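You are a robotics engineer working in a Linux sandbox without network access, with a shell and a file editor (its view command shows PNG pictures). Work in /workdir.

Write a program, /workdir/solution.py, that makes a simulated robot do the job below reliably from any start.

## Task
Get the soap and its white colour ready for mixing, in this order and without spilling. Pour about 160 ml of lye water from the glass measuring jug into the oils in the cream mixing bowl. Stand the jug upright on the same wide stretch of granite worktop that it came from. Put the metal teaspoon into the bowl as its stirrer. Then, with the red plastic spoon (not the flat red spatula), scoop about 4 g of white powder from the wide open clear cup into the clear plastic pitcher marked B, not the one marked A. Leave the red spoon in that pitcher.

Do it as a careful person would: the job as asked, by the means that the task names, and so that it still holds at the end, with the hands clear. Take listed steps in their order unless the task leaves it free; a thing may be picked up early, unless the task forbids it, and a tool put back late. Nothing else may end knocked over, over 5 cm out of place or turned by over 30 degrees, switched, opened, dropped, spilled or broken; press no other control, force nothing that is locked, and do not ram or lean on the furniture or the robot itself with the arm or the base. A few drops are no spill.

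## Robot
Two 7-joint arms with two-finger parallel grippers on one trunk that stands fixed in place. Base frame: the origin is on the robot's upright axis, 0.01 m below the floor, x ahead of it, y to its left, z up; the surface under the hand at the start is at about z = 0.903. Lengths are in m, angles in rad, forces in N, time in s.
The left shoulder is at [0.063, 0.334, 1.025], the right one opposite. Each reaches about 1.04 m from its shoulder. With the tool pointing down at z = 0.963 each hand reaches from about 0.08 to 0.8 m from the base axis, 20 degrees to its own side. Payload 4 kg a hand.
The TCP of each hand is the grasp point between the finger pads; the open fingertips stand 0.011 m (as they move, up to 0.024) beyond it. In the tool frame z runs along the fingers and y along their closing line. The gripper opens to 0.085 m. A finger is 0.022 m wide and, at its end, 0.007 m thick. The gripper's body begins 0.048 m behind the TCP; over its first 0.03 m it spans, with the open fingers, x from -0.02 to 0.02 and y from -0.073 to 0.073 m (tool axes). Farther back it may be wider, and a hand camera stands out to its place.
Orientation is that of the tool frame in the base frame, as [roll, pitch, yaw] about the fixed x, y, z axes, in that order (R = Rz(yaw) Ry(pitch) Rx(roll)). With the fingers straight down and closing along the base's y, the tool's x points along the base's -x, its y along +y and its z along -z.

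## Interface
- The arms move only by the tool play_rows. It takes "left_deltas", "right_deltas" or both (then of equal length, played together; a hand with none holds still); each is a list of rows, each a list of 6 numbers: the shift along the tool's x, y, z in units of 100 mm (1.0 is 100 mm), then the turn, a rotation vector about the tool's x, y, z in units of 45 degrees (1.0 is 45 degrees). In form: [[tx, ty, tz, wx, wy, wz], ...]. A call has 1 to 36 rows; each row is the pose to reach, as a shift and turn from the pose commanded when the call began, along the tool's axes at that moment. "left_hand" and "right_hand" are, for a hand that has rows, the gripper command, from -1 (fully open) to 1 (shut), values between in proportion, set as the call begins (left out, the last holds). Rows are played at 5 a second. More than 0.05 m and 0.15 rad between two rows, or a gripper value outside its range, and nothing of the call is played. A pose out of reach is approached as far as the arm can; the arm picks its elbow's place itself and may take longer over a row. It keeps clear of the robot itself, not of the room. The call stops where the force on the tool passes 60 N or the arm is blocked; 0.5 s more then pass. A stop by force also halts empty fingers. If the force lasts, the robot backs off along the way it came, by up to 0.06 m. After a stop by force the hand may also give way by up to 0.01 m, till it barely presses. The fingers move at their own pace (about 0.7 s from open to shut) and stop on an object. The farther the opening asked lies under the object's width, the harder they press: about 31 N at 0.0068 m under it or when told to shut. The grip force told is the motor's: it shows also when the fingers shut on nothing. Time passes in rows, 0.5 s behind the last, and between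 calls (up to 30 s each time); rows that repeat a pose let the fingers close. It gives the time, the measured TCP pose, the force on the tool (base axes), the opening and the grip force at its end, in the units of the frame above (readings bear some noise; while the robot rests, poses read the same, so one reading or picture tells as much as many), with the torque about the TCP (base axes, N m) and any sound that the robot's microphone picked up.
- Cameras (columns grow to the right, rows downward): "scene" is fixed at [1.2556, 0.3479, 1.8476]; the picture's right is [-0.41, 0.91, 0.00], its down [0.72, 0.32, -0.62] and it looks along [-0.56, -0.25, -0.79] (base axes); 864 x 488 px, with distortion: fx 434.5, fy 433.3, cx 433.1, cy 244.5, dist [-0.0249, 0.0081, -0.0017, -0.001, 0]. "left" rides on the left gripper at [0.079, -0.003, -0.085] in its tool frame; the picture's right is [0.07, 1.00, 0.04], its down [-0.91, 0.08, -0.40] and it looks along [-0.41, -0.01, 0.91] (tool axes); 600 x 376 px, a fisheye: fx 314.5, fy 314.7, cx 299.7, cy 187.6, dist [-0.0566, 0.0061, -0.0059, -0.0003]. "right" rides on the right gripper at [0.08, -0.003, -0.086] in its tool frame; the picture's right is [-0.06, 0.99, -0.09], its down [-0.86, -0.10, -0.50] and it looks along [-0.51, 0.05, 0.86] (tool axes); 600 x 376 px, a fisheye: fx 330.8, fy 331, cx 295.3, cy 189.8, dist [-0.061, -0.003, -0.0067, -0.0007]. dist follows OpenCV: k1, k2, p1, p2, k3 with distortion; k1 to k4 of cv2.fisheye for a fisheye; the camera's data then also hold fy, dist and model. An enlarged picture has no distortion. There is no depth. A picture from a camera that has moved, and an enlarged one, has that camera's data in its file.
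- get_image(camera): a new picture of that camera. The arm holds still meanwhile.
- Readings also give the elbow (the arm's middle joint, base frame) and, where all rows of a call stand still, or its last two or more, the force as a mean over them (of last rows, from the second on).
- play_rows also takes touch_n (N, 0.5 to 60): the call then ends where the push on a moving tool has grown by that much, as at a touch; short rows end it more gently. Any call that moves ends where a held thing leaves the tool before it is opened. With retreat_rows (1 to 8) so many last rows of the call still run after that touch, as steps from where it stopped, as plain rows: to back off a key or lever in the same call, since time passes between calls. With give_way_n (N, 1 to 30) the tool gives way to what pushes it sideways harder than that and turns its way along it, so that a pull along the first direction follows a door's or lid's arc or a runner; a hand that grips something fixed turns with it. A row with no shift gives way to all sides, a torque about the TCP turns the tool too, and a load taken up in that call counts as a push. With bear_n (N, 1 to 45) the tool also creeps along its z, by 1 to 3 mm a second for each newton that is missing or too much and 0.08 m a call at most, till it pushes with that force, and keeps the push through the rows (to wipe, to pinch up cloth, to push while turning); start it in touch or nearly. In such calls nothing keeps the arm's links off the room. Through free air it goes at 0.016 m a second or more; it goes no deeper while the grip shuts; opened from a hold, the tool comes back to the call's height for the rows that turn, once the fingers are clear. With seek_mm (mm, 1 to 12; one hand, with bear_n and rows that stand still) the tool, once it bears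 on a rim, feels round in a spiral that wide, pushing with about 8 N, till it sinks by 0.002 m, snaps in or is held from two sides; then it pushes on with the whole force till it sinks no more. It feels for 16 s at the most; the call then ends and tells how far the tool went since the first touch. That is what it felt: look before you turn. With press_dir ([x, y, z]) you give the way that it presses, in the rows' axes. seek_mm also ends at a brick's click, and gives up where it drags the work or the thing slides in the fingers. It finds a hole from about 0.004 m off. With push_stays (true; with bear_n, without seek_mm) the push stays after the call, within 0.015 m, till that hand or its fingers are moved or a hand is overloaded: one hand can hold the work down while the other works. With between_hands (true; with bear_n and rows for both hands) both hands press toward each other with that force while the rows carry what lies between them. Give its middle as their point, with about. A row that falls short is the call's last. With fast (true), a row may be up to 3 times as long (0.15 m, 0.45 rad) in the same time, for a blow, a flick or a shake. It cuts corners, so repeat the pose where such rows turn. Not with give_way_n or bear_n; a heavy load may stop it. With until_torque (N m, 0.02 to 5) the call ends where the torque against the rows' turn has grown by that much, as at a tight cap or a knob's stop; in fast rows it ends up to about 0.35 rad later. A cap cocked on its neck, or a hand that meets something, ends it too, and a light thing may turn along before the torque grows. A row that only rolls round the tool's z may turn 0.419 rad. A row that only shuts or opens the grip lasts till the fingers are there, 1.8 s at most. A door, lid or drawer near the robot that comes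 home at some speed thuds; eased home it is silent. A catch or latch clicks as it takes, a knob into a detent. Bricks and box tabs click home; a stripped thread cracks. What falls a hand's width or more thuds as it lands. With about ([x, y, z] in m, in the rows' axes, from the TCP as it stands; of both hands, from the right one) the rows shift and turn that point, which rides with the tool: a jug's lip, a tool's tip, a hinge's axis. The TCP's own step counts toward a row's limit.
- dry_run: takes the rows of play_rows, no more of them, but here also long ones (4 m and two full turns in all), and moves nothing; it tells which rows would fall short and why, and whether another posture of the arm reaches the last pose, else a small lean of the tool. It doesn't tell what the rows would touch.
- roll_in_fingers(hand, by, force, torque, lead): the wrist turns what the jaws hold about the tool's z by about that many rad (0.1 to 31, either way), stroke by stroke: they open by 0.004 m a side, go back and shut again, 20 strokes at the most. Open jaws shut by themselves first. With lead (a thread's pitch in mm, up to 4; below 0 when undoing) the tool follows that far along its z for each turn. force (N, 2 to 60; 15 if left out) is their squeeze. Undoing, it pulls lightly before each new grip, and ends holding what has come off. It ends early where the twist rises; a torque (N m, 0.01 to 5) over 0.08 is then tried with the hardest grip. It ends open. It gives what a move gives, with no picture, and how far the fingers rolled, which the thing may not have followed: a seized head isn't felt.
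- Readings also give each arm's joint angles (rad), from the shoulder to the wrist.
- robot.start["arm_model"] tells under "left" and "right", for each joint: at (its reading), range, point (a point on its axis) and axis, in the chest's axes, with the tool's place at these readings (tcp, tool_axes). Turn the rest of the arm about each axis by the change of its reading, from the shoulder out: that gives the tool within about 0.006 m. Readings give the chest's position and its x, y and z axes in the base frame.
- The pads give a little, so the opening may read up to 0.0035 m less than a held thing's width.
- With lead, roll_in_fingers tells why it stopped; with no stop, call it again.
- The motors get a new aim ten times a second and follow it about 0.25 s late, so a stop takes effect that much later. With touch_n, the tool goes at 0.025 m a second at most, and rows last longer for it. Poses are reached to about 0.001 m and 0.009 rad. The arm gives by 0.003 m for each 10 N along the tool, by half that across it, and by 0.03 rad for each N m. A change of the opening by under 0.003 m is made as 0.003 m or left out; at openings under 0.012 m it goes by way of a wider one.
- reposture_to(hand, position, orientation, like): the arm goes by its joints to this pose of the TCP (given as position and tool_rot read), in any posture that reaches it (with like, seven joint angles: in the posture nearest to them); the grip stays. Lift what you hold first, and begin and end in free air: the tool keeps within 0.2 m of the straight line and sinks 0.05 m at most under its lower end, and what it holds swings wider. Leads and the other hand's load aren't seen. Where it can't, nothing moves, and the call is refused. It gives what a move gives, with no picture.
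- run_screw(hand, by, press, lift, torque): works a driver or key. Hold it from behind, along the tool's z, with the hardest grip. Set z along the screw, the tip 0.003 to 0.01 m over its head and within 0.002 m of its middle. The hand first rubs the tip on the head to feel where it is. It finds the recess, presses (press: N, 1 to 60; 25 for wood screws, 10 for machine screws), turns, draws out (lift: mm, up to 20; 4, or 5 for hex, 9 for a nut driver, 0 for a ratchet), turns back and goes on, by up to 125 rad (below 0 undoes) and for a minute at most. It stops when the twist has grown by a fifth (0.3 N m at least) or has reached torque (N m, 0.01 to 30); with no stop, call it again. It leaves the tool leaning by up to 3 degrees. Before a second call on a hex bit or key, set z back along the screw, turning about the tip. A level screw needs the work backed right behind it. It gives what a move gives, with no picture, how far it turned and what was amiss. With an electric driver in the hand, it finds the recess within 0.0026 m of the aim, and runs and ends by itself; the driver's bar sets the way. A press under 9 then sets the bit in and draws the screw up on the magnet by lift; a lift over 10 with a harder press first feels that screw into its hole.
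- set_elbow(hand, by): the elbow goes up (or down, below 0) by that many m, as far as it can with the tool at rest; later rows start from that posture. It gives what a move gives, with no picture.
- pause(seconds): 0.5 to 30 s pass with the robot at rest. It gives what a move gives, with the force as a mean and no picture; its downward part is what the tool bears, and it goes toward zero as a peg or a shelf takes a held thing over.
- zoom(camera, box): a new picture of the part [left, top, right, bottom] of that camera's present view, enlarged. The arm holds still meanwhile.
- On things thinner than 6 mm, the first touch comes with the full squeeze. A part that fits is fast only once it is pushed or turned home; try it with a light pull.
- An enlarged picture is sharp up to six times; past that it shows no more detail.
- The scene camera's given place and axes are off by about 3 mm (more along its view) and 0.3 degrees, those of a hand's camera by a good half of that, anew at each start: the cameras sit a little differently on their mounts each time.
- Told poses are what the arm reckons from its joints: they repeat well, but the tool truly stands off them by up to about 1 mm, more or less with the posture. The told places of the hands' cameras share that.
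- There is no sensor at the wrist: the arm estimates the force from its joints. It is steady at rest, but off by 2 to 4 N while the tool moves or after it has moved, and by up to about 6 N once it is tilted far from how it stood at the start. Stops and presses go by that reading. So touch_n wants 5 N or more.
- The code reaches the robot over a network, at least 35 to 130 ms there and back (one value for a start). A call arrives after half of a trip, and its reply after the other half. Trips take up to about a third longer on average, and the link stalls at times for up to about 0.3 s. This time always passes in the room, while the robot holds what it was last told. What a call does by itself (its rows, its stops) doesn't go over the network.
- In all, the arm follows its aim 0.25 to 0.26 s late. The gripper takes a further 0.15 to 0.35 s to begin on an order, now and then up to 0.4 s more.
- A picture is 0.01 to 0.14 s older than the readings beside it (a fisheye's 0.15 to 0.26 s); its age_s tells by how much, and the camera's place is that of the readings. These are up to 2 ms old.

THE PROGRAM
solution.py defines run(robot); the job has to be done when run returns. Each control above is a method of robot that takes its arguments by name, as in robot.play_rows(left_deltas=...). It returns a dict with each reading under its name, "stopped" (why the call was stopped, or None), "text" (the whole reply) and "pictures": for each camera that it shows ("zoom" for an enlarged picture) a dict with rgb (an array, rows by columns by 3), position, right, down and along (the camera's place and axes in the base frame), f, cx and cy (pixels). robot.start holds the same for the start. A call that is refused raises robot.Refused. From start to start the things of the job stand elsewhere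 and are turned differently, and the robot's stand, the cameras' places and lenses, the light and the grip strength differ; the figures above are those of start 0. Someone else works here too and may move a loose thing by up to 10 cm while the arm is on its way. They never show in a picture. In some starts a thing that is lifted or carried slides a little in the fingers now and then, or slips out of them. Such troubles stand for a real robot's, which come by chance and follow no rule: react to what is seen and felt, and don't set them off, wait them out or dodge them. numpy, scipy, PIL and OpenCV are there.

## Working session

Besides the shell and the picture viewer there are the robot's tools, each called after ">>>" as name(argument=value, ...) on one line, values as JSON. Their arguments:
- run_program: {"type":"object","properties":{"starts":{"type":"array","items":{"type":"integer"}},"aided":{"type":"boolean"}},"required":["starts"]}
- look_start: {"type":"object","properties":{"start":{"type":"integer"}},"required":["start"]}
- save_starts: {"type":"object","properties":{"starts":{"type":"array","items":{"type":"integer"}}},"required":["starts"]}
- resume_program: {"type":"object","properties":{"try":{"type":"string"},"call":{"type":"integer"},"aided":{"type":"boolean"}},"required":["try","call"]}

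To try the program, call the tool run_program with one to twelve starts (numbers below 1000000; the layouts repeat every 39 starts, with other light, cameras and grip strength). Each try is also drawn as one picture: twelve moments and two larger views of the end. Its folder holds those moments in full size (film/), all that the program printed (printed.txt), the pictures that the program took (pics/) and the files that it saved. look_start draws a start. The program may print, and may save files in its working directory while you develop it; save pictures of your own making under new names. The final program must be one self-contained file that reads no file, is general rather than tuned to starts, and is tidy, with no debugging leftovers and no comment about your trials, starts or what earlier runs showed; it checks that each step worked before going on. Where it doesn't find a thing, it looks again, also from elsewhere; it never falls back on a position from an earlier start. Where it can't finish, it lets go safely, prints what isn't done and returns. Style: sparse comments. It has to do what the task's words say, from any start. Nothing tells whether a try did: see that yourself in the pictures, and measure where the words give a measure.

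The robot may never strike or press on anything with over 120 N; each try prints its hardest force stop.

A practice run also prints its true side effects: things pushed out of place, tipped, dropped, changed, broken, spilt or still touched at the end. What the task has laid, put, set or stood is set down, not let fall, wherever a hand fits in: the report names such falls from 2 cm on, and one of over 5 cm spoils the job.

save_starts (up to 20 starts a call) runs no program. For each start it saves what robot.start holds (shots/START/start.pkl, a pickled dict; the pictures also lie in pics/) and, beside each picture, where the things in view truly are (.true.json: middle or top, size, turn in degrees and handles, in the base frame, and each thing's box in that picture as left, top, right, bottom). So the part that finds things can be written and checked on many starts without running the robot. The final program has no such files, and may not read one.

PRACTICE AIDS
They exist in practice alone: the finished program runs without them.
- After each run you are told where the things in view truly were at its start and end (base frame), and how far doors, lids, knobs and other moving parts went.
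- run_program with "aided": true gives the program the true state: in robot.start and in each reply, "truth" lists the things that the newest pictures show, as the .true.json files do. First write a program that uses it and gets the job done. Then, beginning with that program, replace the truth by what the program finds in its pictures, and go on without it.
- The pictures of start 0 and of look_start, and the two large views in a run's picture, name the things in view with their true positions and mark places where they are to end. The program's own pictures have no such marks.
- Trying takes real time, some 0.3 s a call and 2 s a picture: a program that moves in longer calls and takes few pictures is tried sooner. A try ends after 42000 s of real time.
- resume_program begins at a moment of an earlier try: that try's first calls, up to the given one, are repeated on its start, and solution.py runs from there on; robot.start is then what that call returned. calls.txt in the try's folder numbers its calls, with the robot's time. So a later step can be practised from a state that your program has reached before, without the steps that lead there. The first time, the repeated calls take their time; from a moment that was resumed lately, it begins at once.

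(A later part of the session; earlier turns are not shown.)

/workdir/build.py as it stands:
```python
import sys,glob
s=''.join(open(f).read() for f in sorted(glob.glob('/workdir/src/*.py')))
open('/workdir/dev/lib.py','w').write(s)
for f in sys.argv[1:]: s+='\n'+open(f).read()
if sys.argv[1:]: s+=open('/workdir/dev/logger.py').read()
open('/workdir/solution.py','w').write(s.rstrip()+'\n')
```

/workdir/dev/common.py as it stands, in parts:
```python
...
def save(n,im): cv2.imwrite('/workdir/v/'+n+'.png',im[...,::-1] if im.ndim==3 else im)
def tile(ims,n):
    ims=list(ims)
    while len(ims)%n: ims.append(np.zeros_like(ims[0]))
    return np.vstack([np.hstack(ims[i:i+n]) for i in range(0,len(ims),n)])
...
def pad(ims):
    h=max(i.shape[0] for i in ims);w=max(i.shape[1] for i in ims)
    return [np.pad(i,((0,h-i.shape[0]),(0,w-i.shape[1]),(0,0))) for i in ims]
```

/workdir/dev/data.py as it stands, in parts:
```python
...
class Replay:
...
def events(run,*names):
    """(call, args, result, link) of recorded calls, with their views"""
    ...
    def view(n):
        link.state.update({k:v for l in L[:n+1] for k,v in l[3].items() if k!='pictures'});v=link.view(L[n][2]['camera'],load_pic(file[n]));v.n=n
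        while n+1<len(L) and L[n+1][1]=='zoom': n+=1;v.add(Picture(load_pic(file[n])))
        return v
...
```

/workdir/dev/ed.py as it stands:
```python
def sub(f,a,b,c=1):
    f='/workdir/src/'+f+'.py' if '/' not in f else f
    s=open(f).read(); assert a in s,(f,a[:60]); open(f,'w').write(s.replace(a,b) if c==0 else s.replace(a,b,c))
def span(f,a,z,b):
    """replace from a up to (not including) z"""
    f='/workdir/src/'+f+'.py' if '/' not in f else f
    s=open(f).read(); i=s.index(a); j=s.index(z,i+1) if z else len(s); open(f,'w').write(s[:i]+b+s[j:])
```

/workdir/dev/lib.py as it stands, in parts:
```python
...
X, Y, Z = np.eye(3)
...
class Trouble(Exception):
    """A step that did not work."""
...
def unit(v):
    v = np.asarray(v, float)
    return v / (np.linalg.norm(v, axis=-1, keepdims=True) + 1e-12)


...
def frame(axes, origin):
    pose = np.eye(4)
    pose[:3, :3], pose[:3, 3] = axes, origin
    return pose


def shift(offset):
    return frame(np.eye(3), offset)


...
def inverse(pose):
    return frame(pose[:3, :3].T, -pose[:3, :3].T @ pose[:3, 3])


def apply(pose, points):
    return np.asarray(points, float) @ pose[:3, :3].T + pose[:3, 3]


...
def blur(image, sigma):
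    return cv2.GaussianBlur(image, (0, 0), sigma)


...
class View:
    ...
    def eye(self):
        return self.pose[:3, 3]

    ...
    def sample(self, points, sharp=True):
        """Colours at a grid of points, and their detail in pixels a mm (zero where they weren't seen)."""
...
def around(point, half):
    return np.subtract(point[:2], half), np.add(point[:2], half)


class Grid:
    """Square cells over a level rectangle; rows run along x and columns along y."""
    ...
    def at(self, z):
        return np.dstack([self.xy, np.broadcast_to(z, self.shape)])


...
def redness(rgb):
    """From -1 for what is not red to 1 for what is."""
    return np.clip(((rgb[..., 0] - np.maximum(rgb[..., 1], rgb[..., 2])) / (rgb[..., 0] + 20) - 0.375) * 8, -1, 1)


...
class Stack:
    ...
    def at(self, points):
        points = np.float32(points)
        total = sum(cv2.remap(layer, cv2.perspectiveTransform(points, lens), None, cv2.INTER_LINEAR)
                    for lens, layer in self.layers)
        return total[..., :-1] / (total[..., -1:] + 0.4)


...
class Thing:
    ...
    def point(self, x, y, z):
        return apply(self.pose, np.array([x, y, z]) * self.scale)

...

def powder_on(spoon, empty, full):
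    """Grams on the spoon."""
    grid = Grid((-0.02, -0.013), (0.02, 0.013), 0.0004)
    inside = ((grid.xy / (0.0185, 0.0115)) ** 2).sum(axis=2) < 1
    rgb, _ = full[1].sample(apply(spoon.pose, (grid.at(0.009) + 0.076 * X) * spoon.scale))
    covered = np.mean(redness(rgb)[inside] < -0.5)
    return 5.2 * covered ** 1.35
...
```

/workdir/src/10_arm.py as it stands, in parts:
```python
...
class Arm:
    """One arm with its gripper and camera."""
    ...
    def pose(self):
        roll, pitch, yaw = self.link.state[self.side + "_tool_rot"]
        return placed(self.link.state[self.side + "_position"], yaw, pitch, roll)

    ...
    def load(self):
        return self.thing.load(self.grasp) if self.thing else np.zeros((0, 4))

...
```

```bash
cd /workdir && grep -h "refused\|depth" runs/028_*/out.txt | awk '/depth/{printf "%s ",$4;next}{print}'; echo; grep -h in_hand runs/028_start1001/out.txt | cut -c30-110; cat > dev/calview.py <<'EOF'
# calview.py RUN... : per scoop own view, top view, scale display
import sys;sys.path.insert(0,'/workdir/dev')
from data import *
rows=[];w=150
for run in sys.argv[1:]:
    reads=[int(l.split()[-1]) for l in open(f'/workdir/runs/{run}/out.txt') if ' read ' in l];cols=[]
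    def crop(v,p,half):
        return np.uint8(v.sample(apply(frame(v.pose[:3,[1,0,2]],p),Grid(*around((0,0),half),2*half/w).at(0)[:w,:w]))[0].clip(0,255))
    def disp(link,n): return cv2.resize(link.at(n).parts[0][2].rgb,(w,w*2//3),interpolation=cv2.INTER_AREA)
    for k,(n,(sp,e,f),r,link) in enumerate(events(run,'powder_on')):
        p=sp.point(0.076,0,0.012)
        if k==0: cols.append(np.vstack([crop(v,p,0.03) for v in e]+[disp(link,reads[0])]))
        cols.append(np.vstack([crop(v,p,0.03) for v in f]+[disp(link,reads[k+1])]))
    rows.append(np.hstack(cols))
save('a',np.vstack(pad(rows)))
EOF
python3 dev/calview.py 028_start1001 028_start3926
```

```text
0.41 0.12 0.92    [refused] 129 reposture_to it found no way there; nothing moved [-1.13  1.11 -0.64  0.86 -1.47  1.35 -0.24]
0.27 0.29 0.71 0.79 0.52    [refused] 275 reposture_to it found no way there; nothing moved [-0.38  1.03 -1.11  1.79 -1.42  1.17  0.49]
1.10 0.41 0.11    [refused] 104 reposture_to it found no way there; nothing moved [-0.32  0.2   0.02  1.35 -1.53  0.13  0.3 ]
   [refused] 105 reposture_to it found no way there; nothing moved [-0.36 -0.14  0.14  1.45 -0.94  0.95  0.26]
0.90    [refused] 140 reposture_to it found no way there; nothing moved [-0.4   0.38 -0.19  1.54 -1.68  0.18  0.56]
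0.24 0.27 0.67    [refused] 243 reposture_to it found no way there; nothing moved [-0.55  0.37  0.08  1.49 -1.75  0.07  0.46]
0.72 0.43    [refused] 314 reposture_to it found no way there; nothing moved [-0.14 -0.43  0.5   2.43 -2.14  1.65  2.81]
1.10 
core 0.74 d [ 0.2  0.7 -3.5] mm w [-0.6  0.2  0.7] deg (0.2s)
score 0.90 d [-0.5  0.2 -0.1] mm w [-0.4 -0.4 -0.2] deg (0.2s)
score 0.90 d [-0.2  0.2  0.2] mm w [-0.1 -0.1 -0. ] deg (0.1s)
 score 0.91 d [0. 0. 0.] mm w [-0.  0.  0.] deg (0.1s)
 score 0.91 d [ 0. -0. -0.] mm w [ 0. -0. -0.] deg (0.1s)
 score 0.91 d [-0.  0. -0.] mm w [ 0. -0.  0.] deg (0.1s)
 score 0.91 d [ 0. -0. -0.] mm w [-0. -0.  0.] deg (0.1s)
 score 0.91 d [-0. -0. -0.] mm w [ 0. -0. -0.] deg (0.1s)
 score 0.90 d [0. 0. 0.] mm w [ 0.   0.  -0.1] deg (0.1s)
 score 0.90 d [-0.5  0.1 -0.3] mm w [ 0.2  0.  -0.3] deg (0.1s)
```

View /workdir/v/a.png

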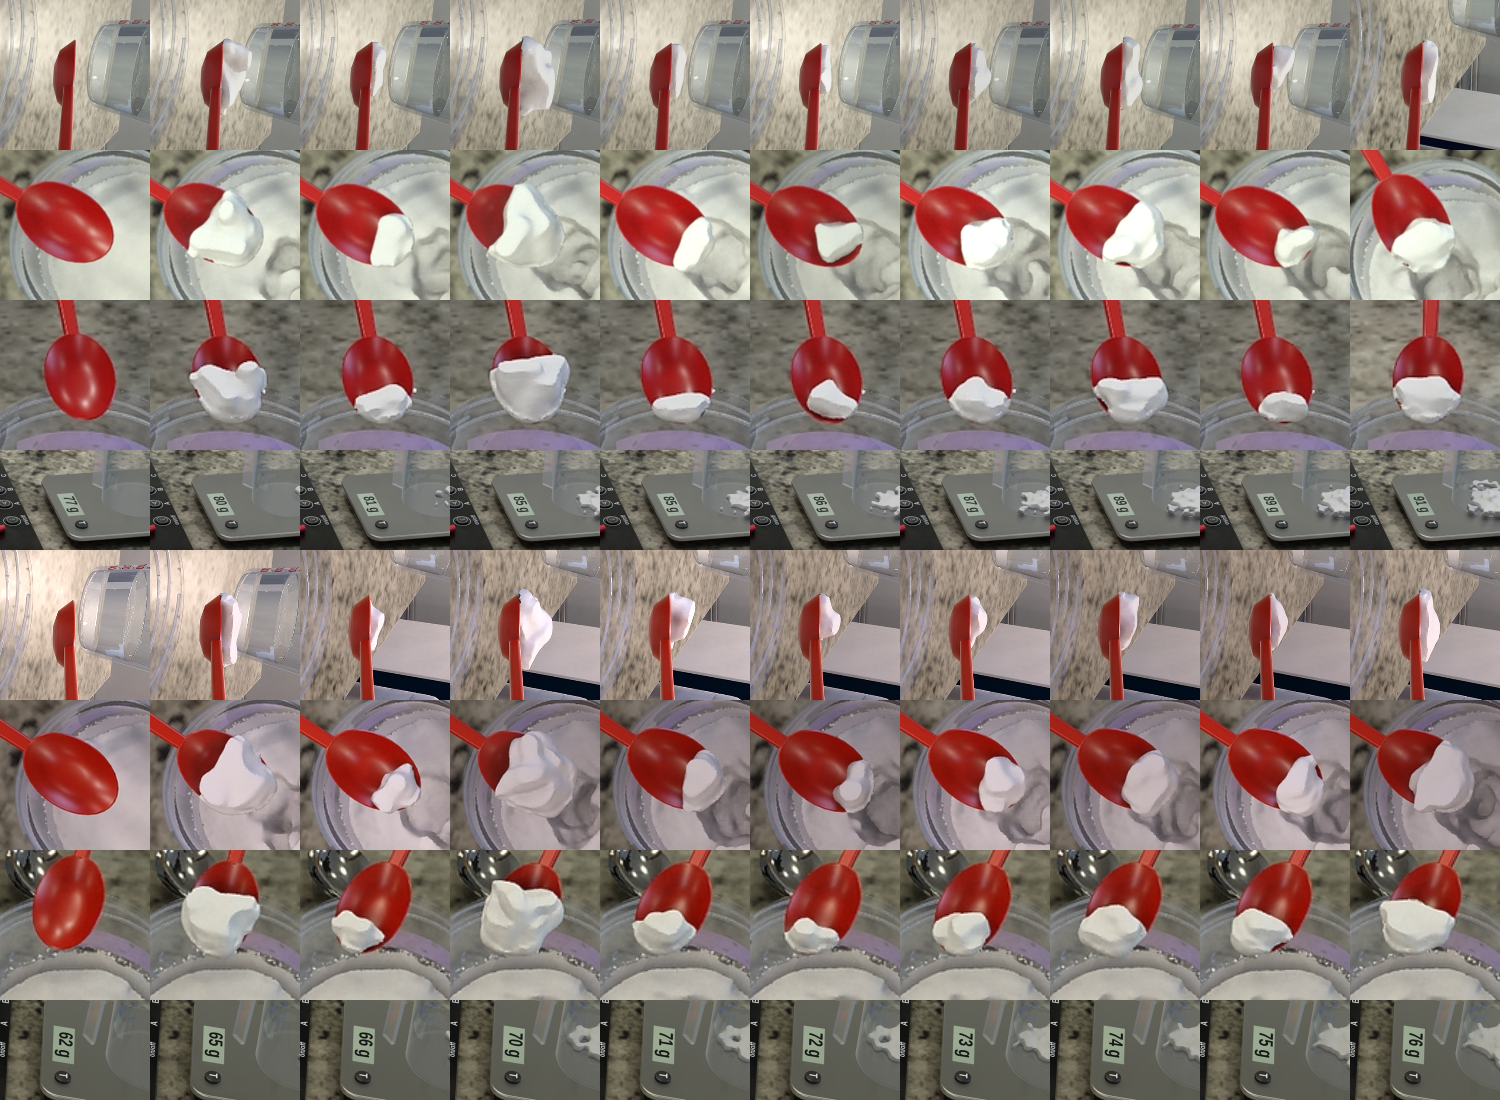

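```bash
cd /workdir
cat > dev/calfit.py <<'EOF'
import sys;sys.path.insert(0,'/workdir/dev')
from data import *
READ={'028_start1001':[77,80,81,85,85,86,87,89,89,91],'028_start3926':[62,65,66,70,71,72,73,74,75,76]}
ims=[]
def feats(spoon,empty,full):
    bowl=spoon.pose@shift(np.array([0.076,0,0.009])*spoon.scale)
    grid = Grid(*around((0, 0), 0.02), 0.0004)
    inside = ((grid.xy / (0.0185, 0.0115)) ** 2).sum(axis=2) < 1
    a,b=(redness(v[1].sample(apply(bowl,grid.at(0)))[0])[inside]>-0.9 for v in (empty,full))
    covered=1-b.sum()/a.sum()
    toward=unit(apply(inverse(bowl),full[0].eye)*(1,1,0))
    up,across=np.mgrid[0:0.036:0.0004,-0.03:0.03:0.0004][...,None]
    pts=apply(bowl,up*Z+across*np.cross(Z,toward))
    A,B=(np.log(blur(v[0].sample(pts)[0],1.0)+20) for v in (empty,full))
    ims.append(np.vstack([np.exp(B)[::-1]-20,np.abs(A-B-np.median(A-B,axis=(0,1)))[::-1]*1000]).clip(0,255).astype(np.uint8))
    return covered
F={r:np.array([feats(*a) for n,a,_,link in events(r,'powder_on')]) for r in READ}
save('a',tile(ims,9))
for r in F: print(F[r].round(2),np.diff(READ[r]))
for p in (1,1.2,1.4,1.6,1.8,2):
    A=np.vstack([np.c_[np.r_[0,np.cumsum(F[r]**p)],np.tile(np.eye(len(F))[k],(len(READ[r]),1))] for k,r in enumerate(F)]);y=np.concatenate([READ[r] for r in F])
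    x=np.linalg.lstsq(A,y,rcond=None)[0];print(p,x[0].round(2),(A@x-y).std().round(2),(A@x-y).round(1))
EOF
python3 dev/calfit.py
```

```text
[0.76 0.41 0.81 0.29 0.35 0.49 0.54 0.29 0.54] [3 1 4 0 1 1 2 0 2]
[0.71 0.34 0.79 0.35 0.22 0.36 0.43 0.36 0.58] [3 1 4 1 1 1 1 1 1]
1 3.24 0.68 [ 0.2 -0.3  0.  -1.4 -0.4 -0.3  0.3  0.1  1.   0.7  1.3  0.6  0.7 -0.7 -0.6 -0.9 -0.7 -0.3 -0.1  0.8]
1.2 3.73 0.62 [ 0.  -0.3 -0.  -1.2 -0.3 -0.3  0.3  0.1  1.   0.7  1.2  0.7  0.7 -0.5 -0.5 -0.8 -0.7 -0.4 -0.3  0.7]
1.4 4.26 0.58 [-0.2 -0.3 -0.1 -1.  -0.2 -0.2  0.3  0.1  0.9  0.7  1.1  0.7  0.7 -0.3 -0.3 -0.8 -0.8 -0.4 -0.4  0.6]
1.6 4.83 0.55 [-0.4 -0.3 -0.2 -0.8 -0.1 -0.2  0.4  0.2  0.8  0.6  0.9  0.8  0.6 -0.1 -0.2 -0.7 -0.8 -0.5 -0.6  0.5]
1.8 5.44 0.53 [-0.6 -0.3 -0.2 -0.6  0.  -0.2  0.4  0.2  0.8  0.5  0.8  0.8  0.6  0.2 -0.  -0.7 -0.8 -0.6 -0.7  0.3]
2 6.08 0.54 [-0.8 -0.3 -0.3 -0.3  0.2 -0.1  0.4  0.2  0.7  0.4  0.8  0.9  0.6  0.4  0.1 -0.6 -0.8 -0.6 -0.9  0.2]
```

View /workdir/v/a.png

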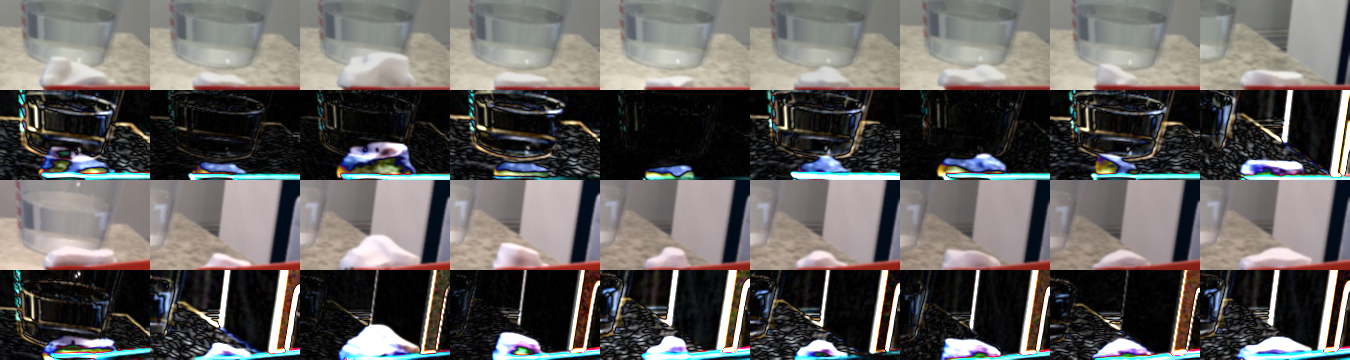

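```bash
cd /workdir && PYTHONPATH=dev:$PYTHONPATH python3 - <<'EOF'
from ed import *
span('09_amounts','def powder_on',None,'''def heap_cover(hollow, empty, full):
    """The share of the spoon's hollow that is no longer red from above."""
    grid = Grid(*around((0, 0), 0.02), 0.0004)
    inside = ((grid.xy / (0.0185, 0.0115)) ** 2).sum(axis=2) < 1
    before, after = (np.sum(redness(view.sample(apply(hollow, grid.at(0)))[0])[inside] > -0.9) for view in (empty, full))
    if before < 0.6 * inside.sum():
        raise Trouble("the red spoon's hollow was not seen")
    return max(1 - after / before, 0)


def heap_profile(hollow, empty, full):
    """Heights in mm across the heap, up to which it hides what was behind the empty spoon."""
    up, across = np.mgrid[-0.008:0.042:0.0004, -0.038:0.038:0.0004][..., None]
    points = apply(hollow, up * Z + across * unit(np.cross(Z, apply(inverse(hollow), full.eye))))
    before, after = (np.log(blur(view.sample(points)[0], 1.0) + 20) for view in (empty, full))
    after = after[25:-25, 25:-25]
    behind = min((before[i:i + after.shape[0], j:j + after.shape[1]] for i, j in np.ndindex(51, 51)),
                 key=lambda part: np.minimum(np.abs(after - part - np.median((after - part)[::5, ::5], axis=(0, 1))), 0.08).sum())
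    after = after - np.median(after - behind, axis=(0, 1))
    change = np.maximum(after - cv2.dilate(behind, None), cv2.erode(behind, None) - after).max(axis=2)
    evidence = np.cumsum(np.clip(change / 0.03 - 1, -0.7, 1), axis=0)
    steps = ndimage.median_filter(np.argmax(evidence, axis=0), 7)
    return (2 + 0.4 * steps) * (steps > 0)


def powder_on(spoon, empty, full):
    """Grams on the spoon, from views of it from the side and from above."""
    hollow = spoon.pose @ shift(np.array([0.076, 0, 0.009]) * spoon.scale)
    cover, heights = heap_cover(hollow, empty[1], full[1]), heap_profile(hollow, empty[0], full[0])
    return 5.4 * cover ** 1.8
''')
EOF
python3 build.py; cat > dev/calfit.py <<'EOF'
import sys;sys.path.insert(0,'/workdir/dev')
from data import *
READ=json.load(open('/workdir/dev/weighed.json'))
ims=[]
def feats(spoon,empty,full):
    hollow=spoon.pose@shift(np.array([0.076,0,0.009])*spoon.scale)
    c,h=heap_cover(hollow,empty[1],full[1]),heap_profile(hollow,empty[0],full[0])
    up, across = np.mgrid[-0.004:0.032:0.0004, -0.028:0.028:0.0004][..., None]
    im=np.uint8(full[0].sample(apply(hollow, up * Z + across * unit(np.cross(Z, apply(inverse(hollow), full[0].eye)))))[0].clip(0,255))
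    for j,z in enumerate(h[:im.shape[1]]): im[min(int((z+4)/0.4),89),j]=(0,0,255)
    ims.append(im[::-1]);return c,h.sum()*0.4,(h>0).sum()*0.4,h.max()
F={r:np.array([feats(*a) for n,a,_,link in events(r,'powder_on')]) for r in READ}
save('a',tile(ims,9));pickle.dump((F,READ),open('/tmp/cal.pkl','wb'))
EOF
echo '{"028_start1001":[77,80,81,85,85,86,87,89,89,91],"028_start3926":[62,65,66,70,71,72,73,74,75,76]}' > dev/weighed.json
cat > dev/calreg.py <<'EOF'
import pickle,numpy as np
F,READ=pickle.load(open('/tmp/cal.pkl','rb'));res=[]
for p in np.arange(0,2.1,0.25):
  for q in (0,0.5,0.75,1,1.25):
   for a0 in (0,100,200)[:3 if q else 1]:
    f=lambda X:X[:,0]**p*((X[:,1]+a0)/100)**q
    A=np.vstack([np.c_[np.r_[0,np.cumsum(f(F[r]))],np.tile(np.eye(len(F))[k],(len(READ[r]),1))] for k,r in enumerate(F)]);y=np.concatenate([READ[r] for r in F])
    x=np.linalg.lstsq(A,y,rcond=None)[0];res.append(((A@x-y).std().round(3),p,q,a0,x[0].round(3),np.concatenate([x[0]*f(F[r]) for r in F]).round(1)))
res.sort(key=lambda r:r[0])
for r in res[:6]+[r for r in res if r[2]==0][:1]: print(*r[:5],*r[5][:18])
print(*np.vstack(list(F.values()))[:,1].round())
EOF
python3 dev/calfit.py; python3 dev/calreg.py
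```

```text
0.256 1.5 0.75 100 1.655 3.3 0.8 4.0 0.5 0.6 1.2 1.6 0.5 1.5 2.8 1.0 4.3 1.0 0.4 0.8 1.4 1.0 1.7
0.257 1.5 1 200 0.928 3.3 0.8 4.0 0.5 0.6 1.1 1.6 0.5 1.5 2.7 1.0 4.3 1.0 0.4 0.8 1.4 1.0 1.7
0.26 1.5 0.5 0 2.736 3.3 0.8 3.9 0.5 0.5 1.2 1.7 0.5 1.6 2.8 1.0 4.1 1.0 0.5 0.8 1.4 1.0 1.8
0.273 1.5 0.75 200 1.392 3.2 0.9 3.8 0.5 0.6 1.3 1.7 0.5 1.6 2.8 1.0 4.0 1.0 0.5 0.8 1.4 1.0 1.8
0.281 1.25 1 200 0.803 3.0 0.8 3.7 0.6 0.6 1.2 1.6 0.6 1.5 2.6 1.1 4.0 1.2 0.6 0.8 1.5 1.1 1.7
0.286 1.25 0.75 100 1.43 3.0 0.9 3.6 0.6 0.6 1.2 1.6 0.6 1.5 2.6 1.1 3.9 1.2 0.6 0.9 1.5 1.1 1.7
0.534 1.75 0 0 5.28 3.2 1.1 3.6 0.6 0.8 1.5 1.8 0.6 1.8 2.9 0.8 3.5 0.8 0.4 0.9 1.2 0.9 2.1
332.0 124.0 396.0 131.0 94.0 155.0 233.0 147.0 210.0 290.0 339.0 462.0 342.0 251.0 170.0 341.0 298.0 207.0
```

View /workdir/v/a.png

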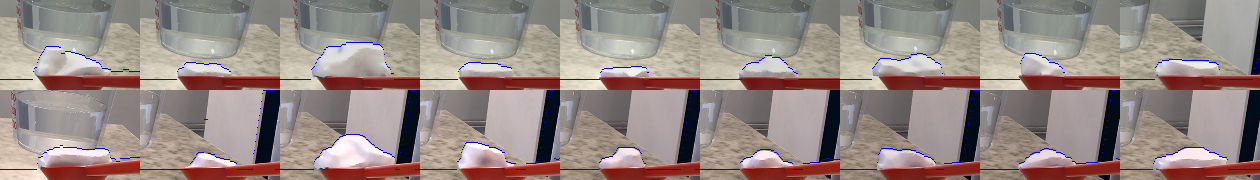

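```bash
cd /workdir && wc -l src/*.py && cat src/00_base.py src/05_view.py
```

```text
  109 src/00_base.py
  156 src/05_view.py
   63 src/06_worktop.py
  263 src/07_things.py
   92 src/08_world.py
   52 src/09_amounts.py
  350 src/10_arm.py
  138 src/11_sight.py
  389 src/12_job.py
 1612 total
"""Soap making: pour lye into the oils, add the stirrer, spoon white powder into pitcher B."""
import copy
import itertools
from types import SimpleNamespace as Plan

import cv2
import numpy as np
from scipy import ndimage
from scipy.spatial.transform import Rotation, Slerp

X, Y, Z = np.eye(3)
rad = np.radians


class Trouble(Exception):
    """A step that did not work."""


class Lost(Trouble):
    """A thing that has to be searched for."""


# ---------------------------------------------------------------- geometry

def unit(v):
    v = np.asarray(v, float)
    return v / (np.linalg.norm(v, axis=-1, keepdims=True) + 1e-12)


def heading(yaw):
    return np.array([np.cos(yaw), np.sin(yaw), 0.0])


def heading_circle(count):
    return np.array([heading(2 * np.pi * k / count) for k in range(count)])


def wrap(angle):
    return (angle + np.pi) % (2 * np.pi) - np.pi


def frame(axes, origin):
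    pose = np.eye(4)
    pose[:3, :3], pose[:3, 3] = axes, origin
    return pose


def shift(offset):
    return frame(np.eye(3), offset)


def turn(rotvec, about=(0.0, 0.0, 0.0)):
    axes = Rotation.from_rotvec(rotvec).as_matrix()
    return frame(axes, about - axes @ about)


def placed(origin, yaw=0.0, pitch=0.0, roll=0.0):
    """A pose whose x axis heads along yaw and dips by pitch."""
    return frame(Rotation.from_euler("xyz", [roll, pitch, yaw]).as_matrix(), origin)


def facing(eye, target):
    """A pose at the eye whose z axis points at the target."""
    along = unit(target - eye)
    right = unit(np.cross(along, Z) + 1e-6 * Y)
    return frame(np.array([right, np.cross(along, right), along]).T, eye)


def pinch(point, pitch, side):
    """A tool pose whose fingers head along x and dip by pitch, with the camera ahead (1) or behind (-1)."""
    along = np.array([np.cos(pitch), 0, -np.sin(pitch)])
    return frame(np.array([np.cross(-side * Y, along), -side * Y, along]).T, point)


def inverse(pose):
    return frame(pose[:3, :3].T, -pose[:3, :3].T @ pose[:3, 3])


def apply(pose, points):
    return np.asarray(points, float) @ pose[:3, :3].T + pose[:3, 3]


def yaw_of(pose):
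    return np.arctan2(-pose[0, 1], pose[1, 1])


def difference(a, b):
    """Shift and rotation vector from pose a to pose b, in a's axes."""
    step = inverse(a) @ b
    return step[:3, 3], Rotation.from_matrix(step[:3, :3]).as_rotvec()


def distance(a, b):
    return tuple(np.linalg.norm(part) for part in difference(a, b))


def resample(poses, step=0.04, swing=0.13, count=None, ease=False):
    """Evenly spaced poses along a chain of poses, without the first."""
    poses = np.array(poses)
    turns = Rotation.from_matrix(poses[:, :3, :3])
    spans = np.maximum(np.linalg.norm(np.diff(poses[:, :3, 3], axis=0), axis=1) / step,
                       (turns[:-1].inv() * turns[1:]).magnitude() / swing)
    marks = np.r_[0, np.cumsum(spans + 1e-6)]
    pace = np.convolve(np.ones(count or int(np.ceil(marks[-1]))), np.ones(4 if ease else 1))
    at = np.cumsum(pace) / pace.sum() * marks[-1]
    path = np.tile(np.eye(4), (len(at), 1, 1))
    path[:, :3, :3] = Slerp(marks, turns)(at).as_matrix()
    path[:, :3, 3] = np.transpose([np.interp(at, marks, poses[:, k, 3]) for k in range(3)])
    return path


# ---------------------------------------------------------------- pictures

def blur(image, sigma):
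    return cv2.GaussianBlur(image, (0, 0), sigma)


def grey(rgb):
    return rgb @ np.float32([0.3, 0.45, 0.25])


def shrink(mask, pixels):
    return cv2.erode(mask.astype(np.uint8), np.ones((2 * pixels + 1,) * 2, np.uint8)) > 0


def patches(mask, least):
    """The mask without its small patches."""
    labels = ndimage.label(mask)[0]
    return mask & (np.bincount(labels.ravel()) >= least)[labels]


def within(pixels, low, high):
    return cv2.inRange(pixels, tuple(map(float, low)), tuple(map(float, high)))


def summit(values):
    """Where an array peaks, to a fraction of an index."""
    index = np.array(np.unravel_index(np.argmax(values), values.shape))
    place = index.astype(float)
    for axis, step in enumerate(np.eye(values.ndim, dtype=int)):
        if 0 < index[axis] < values.shape[axis] - 1:
            a, b, c = (values[tuple(index + k * step)] for k in (-1, 0, 1))
            place[axis] += 0.5 * (a - c) / (a - 2 * b + c - 1e-9)
    return place


class Picture:
    """A picture with its lens."""

    def __init__(self, data):
        self.rgb = np.ascontiguousarray(data["rgb"])
        self.size = np.array(self.rgb.shape[1::-1])
        axes = np.array([data["right"], data["down"], data["along"]], float).T
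        self.pose = frame(Rotation.from_matrix(axes).as_matrix(), data["position"])
        self.focal = np.float32([data["f"], data.get("fy") or data["f"]])
        self.middle = np.float32([data["cx"], data["cy"]])
        self.dist = None if data.get("dist") is None else [float(k) for k in data["dist"]]
        self.fisheye = data.get("model") == "fisheye"

    def project(self, rays):
        x, y, z = np.moveaxis(np.float32(rays) @ np.float32(self.pose[:3, :3]), -1, 0)
        k = self.dist
        if self.fisheye:
            r = np.sqrt(x * x + y * y) + 1e-9
            angle = np.minimum(np.arctan2(r, z), 1.3)
            s = angle * angle
            scale = np.where(angle > 1.1, 10, angle * (1 + s * (k[0] + s * (k[1] + s * (k[2] + s * k[3]))))) / r
            x, y = x * scale, y * scale
        else:
            x, y = x / np.maximum(z, 1e-4), y / np.maximum(z, 1e-4)
            if k is not None:
                s = np.minimum(x * x + y * y, 2.5)
                scale = 1 + s * (k[0] + s * (k[1] + s * k[4]))
                x, y = (x * scale + 2 * k[2] * x * y + k[3] * (s + 2 * x * x),
                        y * scale + k[2] * (s + 2 * y * y) + 2 * k[3] * x * y)
        return np.stack([x, y], axis=-1) * self.focal + self.middle

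    def colours(self, pixels):
        return np.float32(cv2.remap(self.rgb, pixels, None, cv2.INTER_LINEAR, borderMode=cv2.BORDER_REPLICATE))


class View:
    """What a camera saw from one place: a whole picture and enlarged parts of it."""

    def __init__(self, camera, data, mounts):
        self.camera, self.mounts = camera, mounts
        self.whole = Picture(data)
        self.parts = []
        self.error = np.zeros(6)
        self.clear = np.ones(self.whole.rgb.shape[:2], np.uint8)

    @property
    def pose(self):
        error = self.mounts[self.camera] + self.error
        return self.whole.pose @ shift(error[:3]) @ turn(error[3:])

    @property
    def eye(self):
        return self.pose[:3, 3]

    def rays(self, points):
        pose = self.pose
        return np.float32(points - pose[:3, 3]) @ np.float32(pose[:3, :3] @ self.whole.pose[:3, :3].T)

    def project(self, points):
        return self.whole.project(self.rays(points))

    def add(self, part):
        """Takes in an enlarged part, matched to the exposure of the whole."""
        fine = np.float32(np.dstack(np.meshgrid(*np.linspace(0, part.size - 1, 40).T)))
        rays = np.dstack([(fine - part.middle) / part.focal, np.ones((40, 40))]) @ part.pose[:3, :3].T
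        pixels = self.whole.project(rays)
        gain = np.median((self.whole.colours(pixels) + 1) / (part.colours(fine) + 1), axis=(0, 1))
        self.parts.append(((pixels.min(axis=(0, 1)), pixels.max(axis=(0, 1))), gain, part))

    def hide(self, centres, radii):
        """Marks what balls of the robot cover."""
        circle = heading_circle(16)[:, :2]
        for ray, radius in zip(centres - self.eye, radii):
            length = np.linalg.norm(ray)
            if length > radius + 0.005 and ray @ self.whole.pose[:3, 2] > 0.25 * length:
                across = np.linalg.svd(ray[None])[2][1:] * radius / np.sqrt(1 - (radius / length) ** 2)
                outline = self.whole.project(ray + circle @ across).clip(-2000, 2000)
                cv2.fillPoly(self.clear, [np.int32(outline)], 0)

    def without(self, things):
        """This view with what the things cover left out."""
        view = copy.copy(self)
        view.clear = self.clear.copy()
        for thing in things:
            outline = np.int32(self.project(thing.hull()).clip(-2000, 2000))
            cv2.fillConvexPoly(view.clear, cv2.convexHull(outline), 0)
        return view

    def sample(self, points, sharp=True):
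        """Colours at a grid of points, and their detail in pixels a mm (zero where they weren't seen)."""
        rays = self.rays(points)
        pixels = self.whole.project(rays)
        seen = cv2.remap(self.clear, pixels, None, cv2.INTER_NEAREST) > 0
        rgb, focal = self.whole.colours(pixels), np.full(seen.shape, self.whole.focal[0])
        for box, gain, part in self.parts if sharp else ():
            left, top, width, height = cv2.boundingRect(within(pixels, *box))
            if width:
                window = np.s_[top:top + height, left:left + width]
                fine = part.project(rays[window])
                inside = within(fine, (0, 0), part.size - 1) > 0
                np.copyto(rgb[window], part.colours(fine) * gain, where=inside[..., None])
                focal[window][inside] = part.focal[0]
        return rgb, seen * focal / np.sqrt(np.einsum("ijk,ijk->ij", rays, rays)) / 1000


def around(point, half):
    return np.subtract(point[:2], half), np.add(point[:2], half)


class Grid:
    """Square cells over a level rectangle; rows run along x and columns along y."""

    def __init__(self, low, high, cell):
        self.low, self.cell = np.array(low[:2], float), cell
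        self.xy = np.stack(np.meshgrid(*(np.arange(low[i], high[i], cell) for i in (0, 1)), indexing="ij"), axis=-1)
        self.shape = self.xy.shape[:2]

    def at(self, z):
        return np.dstack([self.xy, np.broadcast_to(z, self.shape)])
```

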